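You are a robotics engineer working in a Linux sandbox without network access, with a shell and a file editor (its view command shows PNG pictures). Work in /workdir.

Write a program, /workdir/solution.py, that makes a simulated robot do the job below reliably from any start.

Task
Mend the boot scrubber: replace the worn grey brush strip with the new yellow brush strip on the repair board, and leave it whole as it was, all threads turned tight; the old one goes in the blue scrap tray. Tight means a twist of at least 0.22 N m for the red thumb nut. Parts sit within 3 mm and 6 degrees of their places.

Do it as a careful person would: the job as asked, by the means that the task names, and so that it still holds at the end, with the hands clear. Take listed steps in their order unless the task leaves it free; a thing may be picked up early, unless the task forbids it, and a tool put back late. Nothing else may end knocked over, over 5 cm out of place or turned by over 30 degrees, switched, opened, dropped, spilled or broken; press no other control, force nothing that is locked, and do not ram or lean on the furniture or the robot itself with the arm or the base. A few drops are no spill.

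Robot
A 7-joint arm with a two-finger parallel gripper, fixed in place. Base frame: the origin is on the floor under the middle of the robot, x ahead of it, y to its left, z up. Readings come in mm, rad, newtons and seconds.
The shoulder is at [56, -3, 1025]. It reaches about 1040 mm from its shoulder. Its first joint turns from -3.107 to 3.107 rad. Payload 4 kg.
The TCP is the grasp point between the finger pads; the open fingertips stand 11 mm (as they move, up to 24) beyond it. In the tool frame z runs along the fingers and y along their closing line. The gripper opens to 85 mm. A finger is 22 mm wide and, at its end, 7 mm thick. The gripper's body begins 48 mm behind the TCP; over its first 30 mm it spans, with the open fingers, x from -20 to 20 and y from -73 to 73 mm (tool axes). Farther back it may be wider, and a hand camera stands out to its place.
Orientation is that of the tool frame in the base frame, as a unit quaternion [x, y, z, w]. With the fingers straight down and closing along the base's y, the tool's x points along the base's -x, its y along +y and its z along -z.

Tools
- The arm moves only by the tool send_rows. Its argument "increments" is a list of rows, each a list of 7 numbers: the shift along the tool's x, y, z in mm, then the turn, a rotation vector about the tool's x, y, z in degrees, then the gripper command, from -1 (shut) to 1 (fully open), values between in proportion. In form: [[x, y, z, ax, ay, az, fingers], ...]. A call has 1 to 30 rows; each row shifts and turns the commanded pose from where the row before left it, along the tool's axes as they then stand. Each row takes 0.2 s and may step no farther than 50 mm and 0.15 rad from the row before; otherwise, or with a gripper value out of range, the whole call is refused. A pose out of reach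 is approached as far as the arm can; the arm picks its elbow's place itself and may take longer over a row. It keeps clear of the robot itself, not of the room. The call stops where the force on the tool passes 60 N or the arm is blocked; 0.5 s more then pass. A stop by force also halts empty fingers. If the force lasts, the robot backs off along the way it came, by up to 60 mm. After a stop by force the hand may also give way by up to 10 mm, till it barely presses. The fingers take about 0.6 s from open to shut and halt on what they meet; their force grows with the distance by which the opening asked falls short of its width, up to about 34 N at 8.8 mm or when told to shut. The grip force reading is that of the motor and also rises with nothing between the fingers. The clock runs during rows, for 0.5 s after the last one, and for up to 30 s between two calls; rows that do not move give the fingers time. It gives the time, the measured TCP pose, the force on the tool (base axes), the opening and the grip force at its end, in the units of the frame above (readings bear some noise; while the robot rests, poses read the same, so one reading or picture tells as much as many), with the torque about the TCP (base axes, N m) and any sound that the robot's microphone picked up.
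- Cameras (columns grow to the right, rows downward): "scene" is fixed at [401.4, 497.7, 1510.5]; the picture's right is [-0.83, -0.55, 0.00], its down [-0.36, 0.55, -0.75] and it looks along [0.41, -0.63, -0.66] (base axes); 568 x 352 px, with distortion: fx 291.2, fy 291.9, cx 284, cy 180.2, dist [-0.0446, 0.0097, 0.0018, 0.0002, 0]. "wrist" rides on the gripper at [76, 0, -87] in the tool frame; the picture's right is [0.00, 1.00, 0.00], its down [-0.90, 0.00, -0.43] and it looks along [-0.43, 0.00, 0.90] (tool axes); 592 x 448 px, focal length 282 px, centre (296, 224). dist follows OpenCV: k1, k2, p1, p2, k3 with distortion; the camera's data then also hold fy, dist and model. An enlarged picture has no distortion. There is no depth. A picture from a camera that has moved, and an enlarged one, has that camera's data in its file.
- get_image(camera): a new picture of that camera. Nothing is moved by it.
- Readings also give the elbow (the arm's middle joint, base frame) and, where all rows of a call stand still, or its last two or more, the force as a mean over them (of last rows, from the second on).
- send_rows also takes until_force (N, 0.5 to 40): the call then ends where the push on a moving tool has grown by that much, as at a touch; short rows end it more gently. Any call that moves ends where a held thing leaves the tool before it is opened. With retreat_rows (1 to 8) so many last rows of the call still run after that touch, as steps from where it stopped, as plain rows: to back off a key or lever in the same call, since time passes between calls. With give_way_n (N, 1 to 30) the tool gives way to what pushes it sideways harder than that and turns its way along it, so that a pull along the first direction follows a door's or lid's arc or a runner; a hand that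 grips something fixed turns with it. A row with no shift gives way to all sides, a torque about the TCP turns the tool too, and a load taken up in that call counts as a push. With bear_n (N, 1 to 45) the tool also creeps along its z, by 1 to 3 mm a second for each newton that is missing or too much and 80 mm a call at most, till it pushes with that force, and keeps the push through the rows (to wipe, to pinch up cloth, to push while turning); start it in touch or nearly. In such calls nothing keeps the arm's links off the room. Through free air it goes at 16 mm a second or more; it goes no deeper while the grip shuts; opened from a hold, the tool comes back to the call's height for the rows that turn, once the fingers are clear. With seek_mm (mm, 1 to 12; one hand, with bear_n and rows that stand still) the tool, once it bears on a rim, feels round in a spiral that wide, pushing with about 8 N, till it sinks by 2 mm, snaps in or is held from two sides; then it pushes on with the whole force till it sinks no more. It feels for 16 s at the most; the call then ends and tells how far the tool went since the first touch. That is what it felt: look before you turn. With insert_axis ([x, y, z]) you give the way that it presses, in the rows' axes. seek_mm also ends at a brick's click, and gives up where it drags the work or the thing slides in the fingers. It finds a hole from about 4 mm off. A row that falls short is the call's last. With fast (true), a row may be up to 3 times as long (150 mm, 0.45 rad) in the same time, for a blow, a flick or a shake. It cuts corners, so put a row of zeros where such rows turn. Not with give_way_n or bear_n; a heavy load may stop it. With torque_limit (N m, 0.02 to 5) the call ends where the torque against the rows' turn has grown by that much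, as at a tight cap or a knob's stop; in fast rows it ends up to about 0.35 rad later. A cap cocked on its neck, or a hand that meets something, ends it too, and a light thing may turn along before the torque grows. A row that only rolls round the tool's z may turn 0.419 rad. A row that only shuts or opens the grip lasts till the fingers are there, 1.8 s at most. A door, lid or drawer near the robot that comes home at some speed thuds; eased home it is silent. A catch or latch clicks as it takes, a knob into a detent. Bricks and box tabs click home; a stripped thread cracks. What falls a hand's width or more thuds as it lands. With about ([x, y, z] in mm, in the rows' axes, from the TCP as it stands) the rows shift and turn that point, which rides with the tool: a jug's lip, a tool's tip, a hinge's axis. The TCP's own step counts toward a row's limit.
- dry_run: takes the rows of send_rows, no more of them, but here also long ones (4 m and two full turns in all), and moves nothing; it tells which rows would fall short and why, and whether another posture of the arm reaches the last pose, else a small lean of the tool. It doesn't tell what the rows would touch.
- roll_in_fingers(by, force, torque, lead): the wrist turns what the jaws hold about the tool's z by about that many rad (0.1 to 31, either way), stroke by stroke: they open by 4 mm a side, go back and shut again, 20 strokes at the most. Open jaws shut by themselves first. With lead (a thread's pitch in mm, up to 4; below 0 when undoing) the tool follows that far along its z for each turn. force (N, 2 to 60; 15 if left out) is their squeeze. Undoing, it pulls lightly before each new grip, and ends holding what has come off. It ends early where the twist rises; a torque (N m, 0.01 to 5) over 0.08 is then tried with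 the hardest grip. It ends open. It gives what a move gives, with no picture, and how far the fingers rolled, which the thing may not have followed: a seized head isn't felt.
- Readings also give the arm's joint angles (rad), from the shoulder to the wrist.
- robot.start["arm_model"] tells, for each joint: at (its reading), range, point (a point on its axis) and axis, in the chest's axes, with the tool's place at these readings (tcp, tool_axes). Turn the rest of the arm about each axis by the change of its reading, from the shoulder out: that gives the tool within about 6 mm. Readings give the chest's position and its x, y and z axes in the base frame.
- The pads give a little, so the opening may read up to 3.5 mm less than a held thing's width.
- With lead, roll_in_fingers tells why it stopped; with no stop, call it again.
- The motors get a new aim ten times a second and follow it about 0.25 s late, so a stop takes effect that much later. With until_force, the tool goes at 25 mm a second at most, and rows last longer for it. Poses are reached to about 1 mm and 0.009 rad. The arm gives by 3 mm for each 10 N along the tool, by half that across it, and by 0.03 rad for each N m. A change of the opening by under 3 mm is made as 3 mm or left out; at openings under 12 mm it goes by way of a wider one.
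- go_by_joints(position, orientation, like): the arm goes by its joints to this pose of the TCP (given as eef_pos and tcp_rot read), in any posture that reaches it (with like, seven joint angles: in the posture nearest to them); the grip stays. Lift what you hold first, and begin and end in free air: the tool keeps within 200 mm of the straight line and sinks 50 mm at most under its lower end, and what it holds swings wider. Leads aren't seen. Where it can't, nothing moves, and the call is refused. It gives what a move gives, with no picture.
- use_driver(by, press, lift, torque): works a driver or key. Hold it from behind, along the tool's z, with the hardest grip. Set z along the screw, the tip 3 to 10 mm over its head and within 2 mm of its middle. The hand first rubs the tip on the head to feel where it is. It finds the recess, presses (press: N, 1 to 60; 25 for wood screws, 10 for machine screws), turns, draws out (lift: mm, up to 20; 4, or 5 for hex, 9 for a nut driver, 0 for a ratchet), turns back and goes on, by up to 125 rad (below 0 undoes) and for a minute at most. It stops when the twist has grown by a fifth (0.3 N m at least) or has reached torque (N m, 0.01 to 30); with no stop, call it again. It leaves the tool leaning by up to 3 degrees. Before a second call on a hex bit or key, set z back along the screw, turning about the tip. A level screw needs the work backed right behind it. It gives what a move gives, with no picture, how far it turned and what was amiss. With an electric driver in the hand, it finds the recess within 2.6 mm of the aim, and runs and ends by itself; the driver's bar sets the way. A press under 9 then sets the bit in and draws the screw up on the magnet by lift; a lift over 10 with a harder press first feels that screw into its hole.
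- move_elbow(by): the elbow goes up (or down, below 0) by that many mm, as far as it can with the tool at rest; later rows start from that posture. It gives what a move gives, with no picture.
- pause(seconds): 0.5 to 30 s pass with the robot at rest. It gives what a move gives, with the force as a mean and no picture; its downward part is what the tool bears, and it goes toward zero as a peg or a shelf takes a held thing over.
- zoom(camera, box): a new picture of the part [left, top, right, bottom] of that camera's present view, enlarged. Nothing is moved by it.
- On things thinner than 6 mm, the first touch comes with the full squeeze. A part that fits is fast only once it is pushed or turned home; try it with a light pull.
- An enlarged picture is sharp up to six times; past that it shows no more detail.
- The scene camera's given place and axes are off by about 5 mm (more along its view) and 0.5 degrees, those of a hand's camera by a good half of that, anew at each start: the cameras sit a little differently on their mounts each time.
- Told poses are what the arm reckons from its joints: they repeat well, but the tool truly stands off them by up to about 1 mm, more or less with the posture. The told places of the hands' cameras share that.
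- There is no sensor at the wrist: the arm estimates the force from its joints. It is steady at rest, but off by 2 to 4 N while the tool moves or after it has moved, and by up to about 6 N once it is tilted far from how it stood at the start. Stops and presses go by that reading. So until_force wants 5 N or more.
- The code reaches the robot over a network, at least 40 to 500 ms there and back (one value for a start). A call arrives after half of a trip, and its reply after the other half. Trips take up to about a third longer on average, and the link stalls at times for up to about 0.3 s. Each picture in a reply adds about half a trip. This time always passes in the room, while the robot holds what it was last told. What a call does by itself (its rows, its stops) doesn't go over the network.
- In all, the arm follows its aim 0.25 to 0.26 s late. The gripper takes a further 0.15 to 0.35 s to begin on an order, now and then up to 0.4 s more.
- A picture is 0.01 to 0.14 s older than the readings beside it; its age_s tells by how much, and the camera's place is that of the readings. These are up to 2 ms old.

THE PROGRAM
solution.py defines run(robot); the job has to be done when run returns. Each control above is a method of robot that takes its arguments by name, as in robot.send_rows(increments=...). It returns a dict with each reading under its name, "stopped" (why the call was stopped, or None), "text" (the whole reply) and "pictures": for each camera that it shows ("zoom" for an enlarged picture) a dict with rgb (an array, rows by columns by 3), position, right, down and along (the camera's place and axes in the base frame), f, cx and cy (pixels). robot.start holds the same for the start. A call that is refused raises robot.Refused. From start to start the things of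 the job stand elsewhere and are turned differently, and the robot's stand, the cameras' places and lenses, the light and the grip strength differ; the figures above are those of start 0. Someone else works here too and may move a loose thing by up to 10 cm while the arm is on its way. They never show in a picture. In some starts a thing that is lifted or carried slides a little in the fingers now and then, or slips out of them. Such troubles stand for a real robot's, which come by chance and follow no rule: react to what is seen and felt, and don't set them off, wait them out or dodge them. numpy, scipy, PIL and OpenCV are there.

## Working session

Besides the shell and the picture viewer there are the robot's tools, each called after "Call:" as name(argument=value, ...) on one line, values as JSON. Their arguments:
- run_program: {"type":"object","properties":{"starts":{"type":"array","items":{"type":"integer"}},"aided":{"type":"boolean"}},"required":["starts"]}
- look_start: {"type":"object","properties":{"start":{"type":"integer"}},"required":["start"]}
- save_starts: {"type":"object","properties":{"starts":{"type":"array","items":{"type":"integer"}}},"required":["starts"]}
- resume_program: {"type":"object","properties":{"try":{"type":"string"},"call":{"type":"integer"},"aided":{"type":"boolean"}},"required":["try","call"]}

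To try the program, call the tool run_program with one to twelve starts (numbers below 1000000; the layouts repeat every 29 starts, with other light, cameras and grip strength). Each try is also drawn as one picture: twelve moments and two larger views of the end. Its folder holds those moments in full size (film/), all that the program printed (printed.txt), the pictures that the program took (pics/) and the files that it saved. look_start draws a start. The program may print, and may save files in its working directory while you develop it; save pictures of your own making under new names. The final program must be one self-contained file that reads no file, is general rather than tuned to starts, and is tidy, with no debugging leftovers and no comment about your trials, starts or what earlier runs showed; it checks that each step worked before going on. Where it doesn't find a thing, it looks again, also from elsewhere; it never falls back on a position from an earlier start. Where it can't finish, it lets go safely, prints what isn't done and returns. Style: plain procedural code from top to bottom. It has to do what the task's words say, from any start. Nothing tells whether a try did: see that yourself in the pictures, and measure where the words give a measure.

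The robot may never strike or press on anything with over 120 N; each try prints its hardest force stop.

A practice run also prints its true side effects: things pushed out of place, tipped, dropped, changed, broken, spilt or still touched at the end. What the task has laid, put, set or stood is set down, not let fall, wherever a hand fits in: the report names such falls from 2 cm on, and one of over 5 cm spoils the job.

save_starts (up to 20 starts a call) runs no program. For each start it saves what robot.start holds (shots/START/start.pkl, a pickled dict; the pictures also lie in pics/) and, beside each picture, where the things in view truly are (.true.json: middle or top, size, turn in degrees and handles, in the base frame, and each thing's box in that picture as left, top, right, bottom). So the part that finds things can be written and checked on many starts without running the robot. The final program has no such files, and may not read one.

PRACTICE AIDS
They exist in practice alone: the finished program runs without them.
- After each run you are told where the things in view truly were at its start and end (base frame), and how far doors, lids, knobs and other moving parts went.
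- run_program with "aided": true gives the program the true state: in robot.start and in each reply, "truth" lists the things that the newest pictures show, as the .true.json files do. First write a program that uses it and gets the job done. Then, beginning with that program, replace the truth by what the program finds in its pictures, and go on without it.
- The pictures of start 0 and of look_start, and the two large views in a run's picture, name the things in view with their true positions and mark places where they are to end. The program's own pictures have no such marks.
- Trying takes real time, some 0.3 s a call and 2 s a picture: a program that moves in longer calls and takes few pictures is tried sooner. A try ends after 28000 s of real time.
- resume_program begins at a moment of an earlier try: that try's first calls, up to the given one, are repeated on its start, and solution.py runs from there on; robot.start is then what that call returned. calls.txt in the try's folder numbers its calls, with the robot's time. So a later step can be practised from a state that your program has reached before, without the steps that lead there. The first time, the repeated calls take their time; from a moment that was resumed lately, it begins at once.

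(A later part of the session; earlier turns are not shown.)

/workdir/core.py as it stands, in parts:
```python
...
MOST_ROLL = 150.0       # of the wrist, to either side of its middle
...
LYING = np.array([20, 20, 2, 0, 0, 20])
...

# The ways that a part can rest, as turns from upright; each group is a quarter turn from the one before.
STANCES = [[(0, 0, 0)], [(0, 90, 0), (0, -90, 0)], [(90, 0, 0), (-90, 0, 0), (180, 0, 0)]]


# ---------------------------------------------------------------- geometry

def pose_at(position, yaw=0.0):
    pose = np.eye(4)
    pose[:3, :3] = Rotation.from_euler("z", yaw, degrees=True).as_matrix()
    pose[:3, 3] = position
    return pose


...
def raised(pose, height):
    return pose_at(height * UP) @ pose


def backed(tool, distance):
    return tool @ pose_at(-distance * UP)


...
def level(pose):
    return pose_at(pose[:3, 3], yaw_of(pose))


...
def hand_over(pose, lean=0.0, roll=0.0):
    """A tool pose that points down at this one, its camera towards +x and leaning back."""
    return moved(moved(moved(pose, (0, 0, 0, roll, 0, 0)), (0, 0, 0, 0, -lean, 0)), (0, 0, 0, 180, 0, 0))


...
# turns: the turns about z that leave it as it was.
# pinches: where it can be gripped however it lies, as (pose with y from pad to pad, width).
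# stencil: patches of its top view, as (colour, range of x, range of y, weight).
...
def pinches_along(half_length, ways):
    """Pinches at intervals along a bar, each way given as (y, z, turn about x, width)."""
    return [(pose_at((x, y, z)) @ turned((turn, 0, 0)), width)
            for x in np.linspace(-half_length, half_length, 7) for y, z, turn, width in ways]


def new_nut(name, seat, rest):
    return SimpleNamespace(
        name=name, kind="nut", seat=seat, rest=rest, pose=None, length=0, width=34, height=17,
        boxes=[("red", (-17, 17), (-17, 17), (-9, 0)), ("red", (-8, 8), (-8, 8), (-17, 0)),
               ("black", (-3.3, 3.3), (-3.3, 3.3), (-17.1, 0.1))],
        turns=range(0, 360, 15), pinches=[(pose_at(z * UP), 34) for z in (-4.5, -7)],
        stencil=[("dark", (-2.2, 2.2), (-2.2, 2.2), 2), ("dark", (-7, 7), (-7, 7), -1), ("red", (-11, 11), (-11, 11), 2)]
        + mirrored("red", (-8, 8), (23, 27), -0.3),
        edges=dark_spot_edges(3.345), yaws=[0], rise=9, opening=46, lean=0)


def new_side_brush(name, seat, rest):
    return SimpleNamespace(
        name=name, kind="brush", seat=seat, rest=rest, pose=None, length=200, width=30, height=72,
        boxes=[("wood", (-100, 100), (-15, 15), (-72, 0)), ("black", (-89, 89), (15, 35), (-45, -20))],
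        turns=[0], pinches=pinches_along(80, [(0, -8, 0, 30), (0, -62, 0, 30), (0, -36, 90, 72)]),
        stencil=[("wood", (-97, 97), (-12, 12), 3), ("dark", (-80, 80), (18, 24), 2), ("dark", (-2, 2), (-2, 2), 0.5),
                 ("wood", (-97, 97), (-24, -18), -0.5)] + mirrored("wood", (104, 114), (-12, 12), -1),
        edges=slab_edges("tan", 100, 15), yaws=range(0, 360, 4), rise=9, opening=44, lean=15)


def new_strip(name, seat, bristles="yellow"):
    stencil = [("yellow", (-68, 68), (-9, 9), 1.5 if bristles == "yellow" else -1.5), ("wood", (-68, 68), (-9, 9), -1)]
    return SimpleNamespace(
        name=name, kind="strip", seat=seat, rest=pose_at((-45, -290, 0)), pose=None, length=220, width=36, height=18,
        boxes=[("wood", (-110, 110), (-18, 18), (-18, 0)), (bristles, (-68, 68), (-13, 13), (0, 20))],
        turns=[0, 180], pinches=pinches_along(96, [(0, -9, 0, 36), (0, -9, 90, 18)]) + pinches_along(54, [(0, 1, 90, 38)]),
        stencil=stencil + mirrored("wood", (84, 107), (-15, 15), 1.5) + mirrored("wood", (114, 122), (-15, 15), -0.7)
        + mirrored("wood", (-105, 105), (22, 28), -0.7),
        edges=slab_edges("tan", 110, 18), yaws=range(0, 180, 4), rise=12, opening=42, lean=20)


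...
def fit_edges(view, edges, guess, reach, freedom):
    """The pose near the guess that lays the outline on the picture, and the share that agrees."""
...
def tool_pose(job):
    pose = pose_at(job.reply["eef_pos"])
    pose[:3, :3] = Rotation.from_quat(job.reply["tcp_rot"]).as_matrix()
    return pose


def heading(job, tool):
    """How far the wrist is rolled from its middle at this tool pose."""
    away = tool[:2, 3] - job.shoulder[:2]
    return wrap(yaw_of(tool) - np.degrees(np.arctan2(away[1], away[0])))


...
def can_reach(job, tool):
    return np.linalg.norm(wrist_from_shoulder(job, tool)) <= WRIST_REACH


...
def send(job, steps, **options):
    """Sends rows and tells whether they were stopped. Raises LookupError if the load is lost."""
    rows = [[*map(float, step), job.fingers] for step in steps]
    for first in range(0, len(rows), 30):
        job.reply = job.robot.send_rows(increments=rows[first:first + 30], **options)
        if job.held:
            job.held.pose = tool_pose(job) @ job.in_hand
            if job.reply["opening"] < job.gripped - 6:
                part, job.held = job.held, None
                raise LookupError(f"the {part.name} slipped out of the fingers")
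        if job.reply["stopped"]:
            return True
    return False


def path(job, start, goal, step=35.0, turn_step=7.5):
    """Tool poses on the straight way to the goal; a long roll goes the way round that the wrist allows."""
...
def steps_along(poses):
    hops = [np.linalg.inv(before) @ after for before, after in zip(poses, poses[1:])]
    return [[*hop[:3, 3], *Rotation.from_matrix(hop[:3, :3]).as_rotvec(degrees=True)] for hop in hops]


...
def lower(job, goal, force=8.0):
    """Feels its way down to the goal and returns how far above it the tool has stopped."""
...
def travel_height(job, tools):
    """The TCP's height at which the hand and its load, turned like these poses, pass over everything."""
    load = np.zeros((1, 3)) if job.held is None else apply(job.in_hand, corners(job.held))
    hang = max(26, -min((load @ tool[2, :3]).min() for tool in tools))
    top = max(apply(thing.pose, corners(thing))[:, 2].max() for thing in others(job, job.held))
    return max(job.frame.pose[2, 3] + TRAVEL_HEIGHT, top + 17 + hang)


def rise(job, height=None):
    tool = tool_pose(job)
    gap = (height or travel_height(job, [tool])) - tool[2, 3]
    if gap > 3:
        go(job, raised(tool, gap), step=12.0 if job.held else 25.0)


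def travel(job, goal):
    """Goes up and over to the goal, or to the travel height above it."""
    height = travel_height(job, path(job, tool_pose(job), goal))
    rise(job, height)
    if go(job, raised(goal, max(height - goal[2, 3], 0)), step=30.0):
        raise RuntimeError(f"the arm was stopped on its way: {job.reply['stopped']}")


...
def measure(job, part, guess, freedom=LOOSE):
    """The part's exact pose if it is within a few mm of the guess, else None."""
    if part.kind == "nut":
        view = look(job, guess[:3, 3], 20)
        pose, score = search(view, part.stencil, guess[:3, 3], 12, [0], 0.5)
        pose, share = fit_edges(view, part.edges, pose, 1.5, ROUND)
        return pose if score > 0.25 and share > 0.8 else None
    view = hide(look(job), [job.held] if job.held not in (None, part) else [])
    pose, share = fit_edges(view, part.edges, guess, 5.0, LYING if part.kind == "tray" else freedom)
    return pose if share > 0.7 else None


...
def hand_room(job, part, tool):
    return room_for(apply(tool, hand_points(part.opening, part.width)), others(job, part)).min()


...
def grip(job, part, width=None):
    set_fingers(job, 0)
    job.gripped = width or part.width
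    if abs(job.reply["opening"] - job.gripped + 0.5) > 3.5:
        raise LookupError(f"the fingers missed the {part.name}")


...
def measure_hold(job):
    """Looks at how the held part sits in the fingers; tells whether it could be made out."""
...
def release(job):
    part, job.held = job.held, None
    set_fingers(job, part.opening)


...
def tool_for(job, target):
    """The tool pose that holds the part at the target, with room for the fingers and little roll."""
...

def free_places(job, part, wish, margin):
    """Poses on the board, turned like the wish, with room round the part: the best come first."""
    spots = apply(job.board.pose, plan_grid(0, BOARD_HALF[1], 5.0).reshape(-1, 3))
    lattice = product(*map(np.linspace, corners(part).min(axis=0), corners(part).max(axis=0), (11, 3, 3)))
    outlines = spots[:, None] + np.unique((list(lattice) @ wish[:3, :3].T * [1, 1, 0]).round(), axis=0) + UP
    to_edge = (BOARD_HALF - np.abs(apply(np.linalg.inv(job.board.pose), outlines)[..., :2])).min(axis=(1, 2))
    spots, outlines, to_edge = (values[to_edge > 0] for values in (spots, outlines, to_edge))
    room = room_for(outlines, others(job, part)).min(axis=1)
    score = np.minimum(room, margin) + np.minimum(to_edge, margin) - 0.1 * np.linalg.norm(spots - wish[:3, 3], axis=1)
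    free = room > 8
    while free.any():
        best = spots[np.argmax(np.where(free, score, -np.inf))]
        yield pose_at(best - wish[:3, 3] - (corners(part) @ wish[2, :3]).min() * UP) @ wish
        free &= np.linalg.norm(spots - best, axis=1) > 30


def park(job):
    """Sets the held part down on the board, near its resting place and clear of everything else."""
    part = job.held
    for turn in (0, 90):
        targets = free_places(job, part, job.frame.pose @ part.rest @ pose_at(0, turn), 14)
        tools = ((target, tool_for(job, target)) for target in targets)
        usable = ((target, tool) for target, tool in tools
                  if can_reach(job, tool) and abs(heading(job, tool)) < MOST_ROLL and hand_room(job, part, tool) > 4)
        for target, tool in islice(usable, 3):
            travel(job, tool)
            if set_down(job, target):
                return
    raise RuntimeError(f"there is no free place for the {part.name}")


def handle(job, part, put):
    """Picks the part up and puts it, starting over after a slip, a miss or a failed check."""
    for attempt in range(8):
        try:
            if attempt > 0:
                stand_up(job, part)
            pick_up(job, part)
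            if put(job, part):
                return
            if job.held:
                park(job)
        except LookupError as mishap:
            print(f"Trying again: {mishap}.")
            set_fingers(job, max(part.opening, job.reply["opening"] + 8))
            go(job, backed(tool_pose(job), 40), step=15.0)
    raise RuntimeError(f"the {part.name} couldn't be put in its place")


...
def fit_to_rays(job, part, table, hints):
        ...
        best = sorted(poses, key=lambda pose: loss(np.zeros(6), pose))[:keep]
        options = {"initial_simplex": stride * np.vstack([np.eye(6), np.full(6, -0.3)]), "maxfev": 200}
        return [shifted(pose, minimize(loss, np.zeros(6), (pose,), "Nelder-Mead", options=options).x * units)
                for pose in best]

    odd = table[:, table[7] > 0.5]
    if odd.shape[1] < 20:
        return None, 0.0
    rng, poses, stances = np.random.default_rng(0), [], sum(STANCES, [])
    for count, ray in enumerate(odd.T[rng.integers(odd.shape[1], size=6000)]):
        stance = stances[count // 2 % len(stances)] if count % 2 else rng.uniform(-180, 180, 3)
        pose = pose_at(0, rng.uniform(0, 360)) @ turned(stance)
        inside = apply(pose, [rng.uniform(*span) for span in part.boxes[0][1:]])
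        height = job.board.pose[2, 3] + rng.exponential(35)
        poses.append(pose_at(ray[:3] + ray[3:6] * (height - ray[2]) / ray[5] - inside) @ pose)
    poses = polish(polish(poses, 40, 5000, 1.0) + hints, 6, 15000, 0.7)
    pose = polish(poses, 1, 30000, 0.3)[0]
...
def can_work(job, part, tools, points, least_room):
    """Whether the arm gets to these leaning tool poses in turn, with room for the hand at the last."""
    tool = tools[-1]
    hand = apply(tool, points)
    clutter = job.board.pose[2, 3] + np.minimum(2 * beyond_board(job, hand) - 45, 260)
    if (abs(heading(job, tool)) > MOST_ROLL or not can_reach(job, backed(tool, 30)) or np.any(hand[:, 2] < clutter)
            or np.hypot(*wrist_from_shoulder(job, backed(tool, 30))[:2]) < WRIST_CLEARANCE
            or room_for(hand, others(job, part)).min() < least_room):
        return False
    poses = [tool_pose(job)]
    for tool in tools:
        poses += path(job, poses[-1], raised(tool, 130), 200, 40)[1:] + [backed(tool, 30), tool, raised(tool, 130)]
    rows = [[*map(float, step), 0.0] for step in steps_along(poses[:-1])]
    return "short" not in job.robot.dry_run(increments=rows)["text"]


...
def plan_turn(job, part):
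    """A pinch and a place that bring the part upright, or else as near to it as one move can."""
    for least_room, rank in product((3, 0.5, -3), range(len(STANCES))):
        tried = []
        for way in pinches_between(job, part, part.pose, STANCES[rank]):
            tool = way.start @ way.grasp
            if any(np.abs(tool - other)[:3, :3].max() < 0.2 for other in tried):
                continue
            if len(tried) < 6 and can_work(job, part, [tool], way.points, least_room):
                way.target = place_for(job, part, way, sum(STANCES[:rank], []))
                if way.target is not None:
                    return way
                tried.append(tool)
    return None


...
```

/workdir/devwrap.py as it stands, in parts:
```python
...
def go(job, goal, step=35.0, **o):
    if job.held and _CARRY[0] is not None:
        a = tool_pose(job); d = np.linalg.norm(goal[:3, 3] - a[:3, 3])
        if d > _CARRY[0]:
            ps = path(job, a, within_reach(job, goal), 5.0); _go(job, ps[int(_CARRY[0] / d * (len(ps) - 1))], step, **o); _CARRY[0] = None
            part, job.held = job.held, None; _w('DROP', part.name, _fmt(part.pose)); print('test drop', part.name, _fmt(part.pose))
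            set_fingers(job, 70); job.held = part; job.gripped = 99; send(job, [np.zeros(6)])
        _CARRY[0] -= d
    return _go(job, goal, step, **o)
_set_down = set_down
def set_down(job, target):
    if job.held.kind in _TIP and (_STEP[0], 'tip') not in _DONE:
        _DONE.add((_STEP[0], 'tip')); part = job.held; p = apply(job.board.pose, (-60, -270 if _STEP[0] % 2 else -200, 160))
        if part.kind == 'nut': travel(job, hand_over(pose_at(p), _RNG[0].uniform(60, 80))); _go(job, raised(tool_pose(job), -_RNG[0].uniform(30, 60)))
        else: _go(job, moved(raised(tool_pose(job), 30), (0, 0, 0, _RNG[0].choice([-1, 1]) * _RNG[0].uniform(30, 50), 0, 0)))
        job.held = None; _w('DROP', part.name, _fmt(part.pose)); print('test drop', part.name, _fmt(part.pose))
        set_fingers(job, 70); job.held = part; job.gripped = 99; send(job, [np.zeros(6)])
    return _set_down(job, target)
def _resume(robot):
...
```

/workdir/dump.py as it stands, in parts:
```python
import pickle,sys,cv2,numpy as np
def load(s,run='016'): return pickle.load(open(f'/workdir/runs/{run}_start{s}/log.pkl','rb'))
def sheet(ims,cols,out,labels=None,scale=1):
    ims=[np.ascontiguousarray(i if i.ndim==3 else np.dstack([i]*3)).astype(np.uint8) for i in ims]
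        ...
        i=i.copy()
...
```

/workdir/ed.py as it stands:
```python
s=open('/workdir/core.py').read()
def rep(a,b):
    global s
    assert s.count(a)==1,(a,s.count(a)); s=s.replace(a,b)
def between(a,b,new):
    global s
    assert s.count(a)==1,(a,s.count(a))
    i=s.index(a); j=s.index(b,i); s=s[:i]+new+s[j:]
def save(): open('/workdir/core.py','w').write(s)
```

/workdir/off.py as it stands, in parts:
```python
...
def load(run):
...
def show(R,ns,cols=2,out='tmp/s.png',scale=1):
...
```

View /workdir/tmp/s.png

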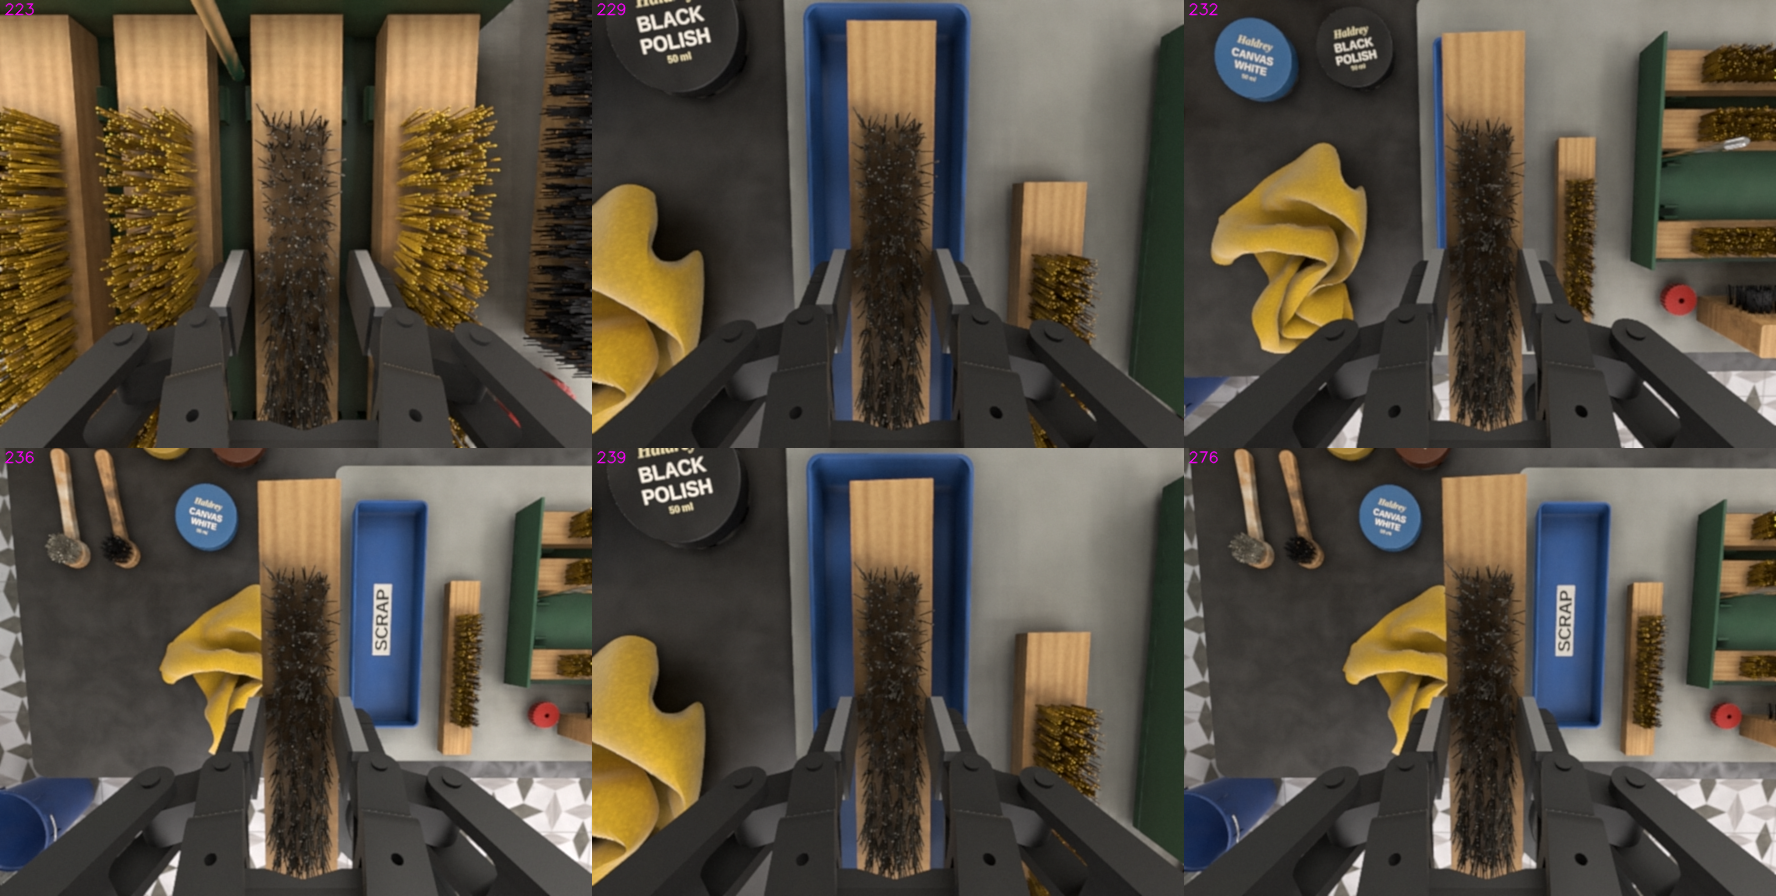

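```bash
cd /workdir && grep -A42 "< plan_turn way w30" runs/031_start101/trace.txt | grep "#\|way" | sed -E 's/ n[0-9]+ \[[^]]*\]//' | cut -c1-200 | sed -n 8,24p; grep -h -A3 "> measure scrap tray" runs/03*/trace.txt runs/026*/trace.txt | grep -o ",[01]\.[0-9]*)" | sort | uniq -c; python3 - <<'E'
from off import *
R=load('031_start101'); ns=sorted(R.L); print([n for n in ns if n>315]); show(R,[320,322,330,376,ns[ns.index(386)+5],[n for n in ns if n>465][0]],3)
E
```

```text
        #460 t728 <597.1 -25.8 881.1|-1.4 -44.9 0.5> F [1.0, 1.4, 0.4] T [0.14, 0.11, 0.05] o 42.1 j7 0.20
        #461 t730 <610.7 -26.3 867.0|-1.0 -45.2 0.0> F [-2.0, 2.0, 1.3] T [-0.06, -0.09, -0.08] o 42.1 j7 0.20
      #462 t732 <610.6 -26.1 866.9|-1.1 -45.2 -0.0> F [-1.9, 2.4, 1.2] T [-0.04, -0.08, -0.11] o 30.0 j7 0.21
      #463 t735 <610.9 -26.1 1002.8|-1.1 -45.0 -0.0> F [-0.6, 1.8, -2.7] T [0.1, 0.03, -0.14] o 30.0 j7 0.21
      #464 t738 <480.7 -312.7 1003.5|90.3 -44.7 -0.6> F [0.0, 1.4, -0.6] T [-0.34, -0.08, 0.14] o 30.0 j7 2.10
        #465 t744 <479.8 -311.8 878.6|89.9 -45.2 0.5> F [0.5, -0.6, -0.3] T [-0.32, -0.13, 0.21] o 30.0 j7 2.20
        #466 t745 <479.9 -311.9 880.1|89.9 -45.2 0.5> F [0.4, -0.7, -0.6] T [-0.34, -0.1, 0.1] o 30.0 j7 2.20
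        #467 t746 <479.9 -311.8 879.9|89.9 -45.2 0.5> F [0.4, -0.7, -0.7] T [-0.32, -0.11, 0.1] o 30.0 j7 2.20
        #468 t747 <480.3 -312.2 879.3|89.7 -44.5 0.1> F [0.3, -0.8, -1.7] T [-0.19, -0.06, 0.08] o 30.0 j7 2.20
        #469 t749 <480.9 -312.3 867.1|90.3 -45.2 -0.0> F [-1.2, 0.7, 0.6] T [-0.41, -0.25, -0.06] o 30.0 j7 2.22 stopped in row 5: the force on the tool changed by as much as was aske
        #470 t750 <480.2 -312.1 867.1|90.3 -45.2 -0.0> F [-0.4, -0.1, -0.4] T [-0.23, -0.17, 0.06] o 30.0 j7 2.22 stopped in row 2: the force on the tool changed by as much as was aske
      #471 t751 <480.3 -312.2 867.3|90.3 -45.2 -0.0> F [-0.6, -0.2, 2.0] T [-0.12, -0.16, 0.05] o 41.7 j7 2.22
      #472 t752 <480.3 -347.7 901.8|90.3 -45.2 -0.0> F [-0.6, -1.2, 0.1] T [0.23, -0.2, 0.03] o 41.7 j7 2.23
    #473 t754 <479.8 -347.4 935.0|90.1 -44.9 -0.4> F [0.5, 0.6, -0.4] T [0.04, -0.08, 0.11] o 41.7 j7 2.18 out of reach, approached as far as the arm can: row 2 (row 2: joint 6 
    #474 t757 <599.9 -79.8 1099.8|-0.0 -20.2 0.2> F [-0.6, 0.3, 1.0] T [0.08, -0.1, 0.09] o 41.7 j7 0.13 heard: thud, thud
    #475 t758 <599.8 -80.0 1100.0|0.1 -20.2 0.2> F [-0.7, 0.3, 1.1] T [0.08, -0.12, 0.07] o 41.7 j7 0.13 out of reach, approached as far as the arm can: row 1
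    #476 t759 <599.8 -80.3 1099.8|0.1 -20.1 0.2> F [-0.5, 1.2, 1.0] T [-0.07, -0.12, 0.0] o 41.7 j7 0.17 J [-0.3, 0.3, -0.1, 1.4, -0.0, 1.1, 0.2]
      5 ,0.62)
      1 ,0.70)
      1 ,0.73)
      1 ,0.84)
     12 ,0.91)
[320, 322, 324, 326, 328, 330, 332, 334, 336, 338, 376, 378, 380, 382, 384, 386, 388, 390, 392, 394, 420, 422, 424, 426, 428, 430, 432, 434, 436, 438, 478, 480, 482, 484, 486, 488, 490, 492, 494, 496, 498, 500, 502, 504, 506, 508, 510, 512, 514, 516]
```

View /workdir/tmp/s.png

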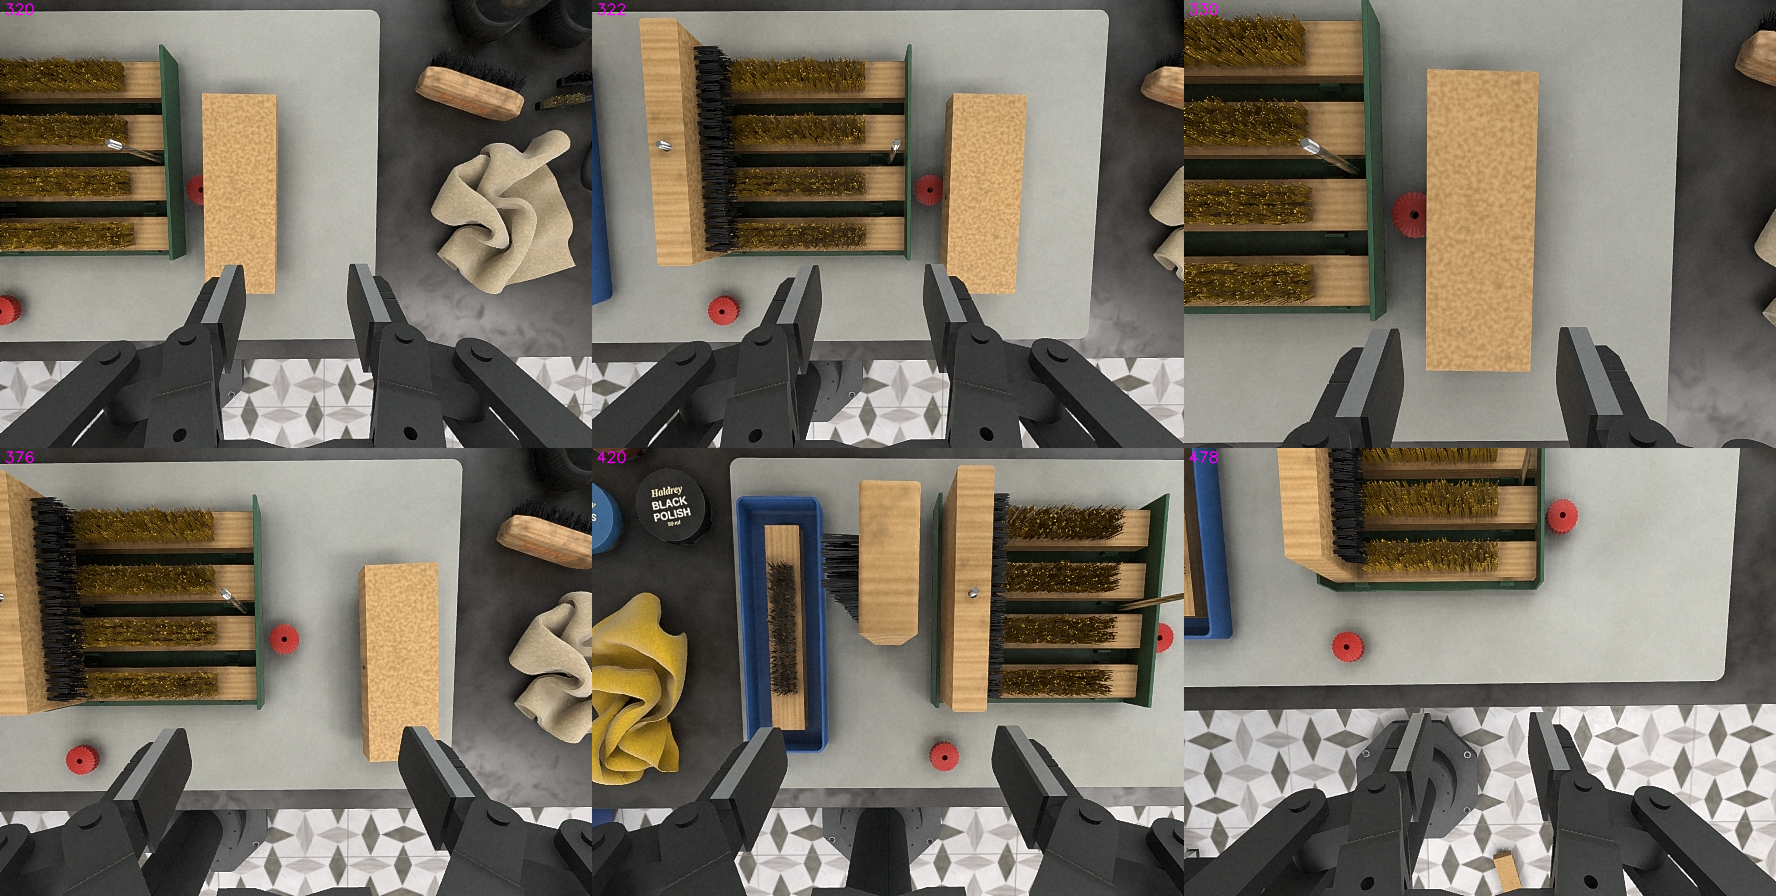

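```bash
cd /workdir && cat > tmp/e.py <<'E'
import sys; sys.path.insert(0,'/workdir')
import ed
ed.between('\n# The ways that a part can rest','\n\n# ---------------------------------------------------------------- geometry','')
ed.rep('''# pinches: where it can''','''# stances: the ways that it can rest, as turns from upright, in groups ever more moves away from that.
# pinches: where it can''')
ed.rep('''        turns=range(0, 360, 15), pinches=''','''        stances=[[(0, 0, 0)], [(0, 90, 0), (0, -90, 0)], [(180, 0, 0)]],
        turns=range(0, 360, 15), pinches=''')
ed.rep('''        turns=[0], pinches=pinches_along(80, [(0, -8, 0, 30), (0, -62, 0, 30), (0, -36, 90, 72)]),
''','''        stances=[[(0, 0, 0)], [(-50, 0, 0)], [(-90, 0, 0), (-135, 0, 0)], [(0, 90, 0), (0, -90, 0)],
                 [(90, 0, 0), (180, 0, 0)]],
        turns=[0], pinches=pinches_along(80, [(0, -8, 0, 30), (0, -62, 0, 30), (0, -36, 90, 72), (-9, -36, 90, 72)]),
''')
ed.rep('''        turns=[0, 180], pinches=pinches_along(96, [(0, -9, 0, 36), (0, -9, 90, 18)]) + pinches_along(54, [(0, 1, 90, 38)]),
''','''        stances=[[(0, 0, 0)], [(35, 0, 0), (-35, 0, 0)], [(90, 0, 0), (-90, 0, 0), (131, 0, 0), (-131, 0, 0)],
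                 [(180, 0, 0)]],
        turns=[0, 180], pinches=pinches_along(96, [(0, -9, 0, 36), (0, -9, 90, 18), (12, -9, 90, 18), (-12, -9, 90, 18)])
        + pinches_along(54, [(0, 1, 90, 38), (10, 1, 90, 38), (-10, 1, 90, 38)]),
''')
ed.rep('sum(STANCES, [])','sum(part.stances, [])')
ed.rep('range(len(STANCES))','range(len(part.stances))')
ed.rep('STANCES[rank]','part.stances[rank]')
ed.rep('STANCES[:rank]','part.stances[:rank]')
ed.rep('''        poses += path(job, poses[-1], raised(tool, 130), 200, 40)[1:] + [backed(tool, 30), tool, raised(tool, 130)]
    rows = [[*map(float, step), 0.0] for step in steps_along(poses[:-1])]
''','''        before = backed(tool, 60)
        poses += path(job, poses[-1], raised(before, 140), 200, 40)[1:] + [before, tool, raised(tool, 160)]
    rows = [[*map(float, step), 0.0] for step in steps_along(poses)]
''')
ed.between('def rise(job','\n\ndef travel(','''def rise(job, height=None):
    """Goes straight up to the travel height; a leaning hand that can't get there is set upright."""
    tool = tool_pose(job)
    goal = raised(tool, (height or travel_height(job, [tool])) - tool[2, 3])
    if goal[2, 3] > tool[2, 3] + 3:
        go(job, goal, step=12.0 if job.held else 25.0)
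    if goal[2, 3] > job.reply["eef_pos"][2] + 12:
        go(job, hand_over(level(goal)), step=12.0)
''')
# losing the load
ed.rep('if job.reply["opening"] < job.gripped - 6:','if job.reply["opening"] < 12 or "left the tool" in (job.reply["stopped"] or ""):')
ed.rep('''    job.gripped = width or part.width
    if abs(job.reply["opening"] - job.gripped + 0.5) > 3.5:''','''    if abs(job.reply["opening"] - (width or part.width) + 0.5) > 3.5:''')
ed.rep('''    pose, share = fit_edges(view, part.edges, guess, 5.0, LYING if part.kind == "tray" else freedom)
    return pose if share > 0.7 else None
''','''    freedom, least = (LYING, 0.45) if part.kind == "tray" else (freedom, 0.7)
    pose, share = fit_edges(view, part.edges, guess, 5.0, freedom)
    return pose if share > least else None
''')
ed.rep('free = room > 8','free = room > 4')
ed.between('def park(job):','\n\ndef handle','''def park(job):
    """Sets the held part down on the board, near its resting place and clear of everything else."""
    part = job.held
    for (least_room, slack), turn in product(((4, 10), (0, 40)), (0, 90)):
        targets = free_places(job, part, job.frame.pose @ part.rest @ pose_at(0, turn), 14)
        tools = ((target, tool_for(job, target)) for target in targets)
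        usable = ((target, tool) for target, tool in tools if can_reach(job, tool)
                  and abs(heading(job, tool)) < MOST_ROLL and hand_room(job, part, tool) > least_room)
        for target, tool in islice(usable, 2):
            travel(job, tool)
            if set_down(job, target, slack):
                return
    raise RuntimeError(f"there is no free place for the {part.name}")
''')
ed.between('def set_down(job','\n\ndef free_places','''def set_down(job, target, slack=10.0):
    """Lowers the held part and lets go if it meets the ground within the slack of the target's height."""
    if lower(job, raised(tool_for(job, target), slack + 15)) < 3:
        measure_hold(job)
        if 2 < lower(job, raised(tool_for(job, target), -slack - 2), force=6.0) < 2 * slack + 2:
            release(job)
            return True
    rise(job)
    return False
''')
ed.save()
s=open('/workdir/devwrap.py').read()
s=s.replace("job.held = part; job.gripped = 99; send(job, [np.zeros(6)])","raise LookupError(f'the {part.name} was dropped')")
s=s.replace("def set_down(job, target):","def set_down(job, target, *a):").replace("_set_down(job, target)","_set_down(job, target, *a)")
open('/workdir/devwrap.py','w').write(s)
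E
python3 tmp/e.py; cat tmp/plan.py
```

```text
import sys; sys.path.insert(0,'/workdir')
import core as C, numpy as np, time, warnings; warnings.simplefilter('ignore')
from types import SimpleNamespace as S
from reg import fmt
class Rb:
    def dry_run(s,**k): assert len(k['increments'])<=30; return {'text':'ok'}
for sx,sy in ((650,-40),(750,-190)):
  job=S(robot=Rb(),shoulder=np.array([60,0,1025.]),held=None,reply={'eef_pos':[600,-100,1000],'tcp_rot':[1,0,0,0]})
  C.lay_out(job,C.pose_at((sx,sy,759))); job.board=C.new_board(); job.board.pose=C.pose_at((sx-25,sy,759))
  job.tray=C.new_tray(); job.tray.pose=C.pose_at((sx-25,sy+278,789)); job.parts.append(job.tray)
  def rest(part,x,y,yaw,rot):
    p=C.pose_at((sx+x,sy+y,759),yaw)@C.turned(rot); return C.raised(p,759-C.apply(p,C.corners(part))[:,2].min())
  for part,rot,xy,yaw in ((job.nuts[0],(180,0,0),(-68,-142),0),(job.nuts[1],(180,0,0),(60,170),0),(job.brushes[0],(90,0,0),(-40,-220),20),(job.brushes[0],(180,0,0),(-40,-220),20),(job.strips[1],(90,0,0),(-40,-220),70),(job.strips[1],(180,0,0),(-40,-220),70)):
    old=part.pose; part.pose=rest(part,*xy,yaw,rot)
    for i in range(4):
        t=time.time(); w=C.plan_turn(job,part)
        if w is None: print(part.name,rot,'NONE',time.time()-t); break
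        print(part.name,rot,'w',w.width,'at',w.grasp[:3,3].round(),'lean %.0f -> %.0f'%(C.lean_of(w.start@w.grasp),C.lean_of(w.target@w.grasp)),fmt(w.target),'%.1f'%w.cost,'%.1fs'%(time.time()-t))
        part.pose=w.target
        if w.target[2,2]>0.9: break
    part.pose=old
```

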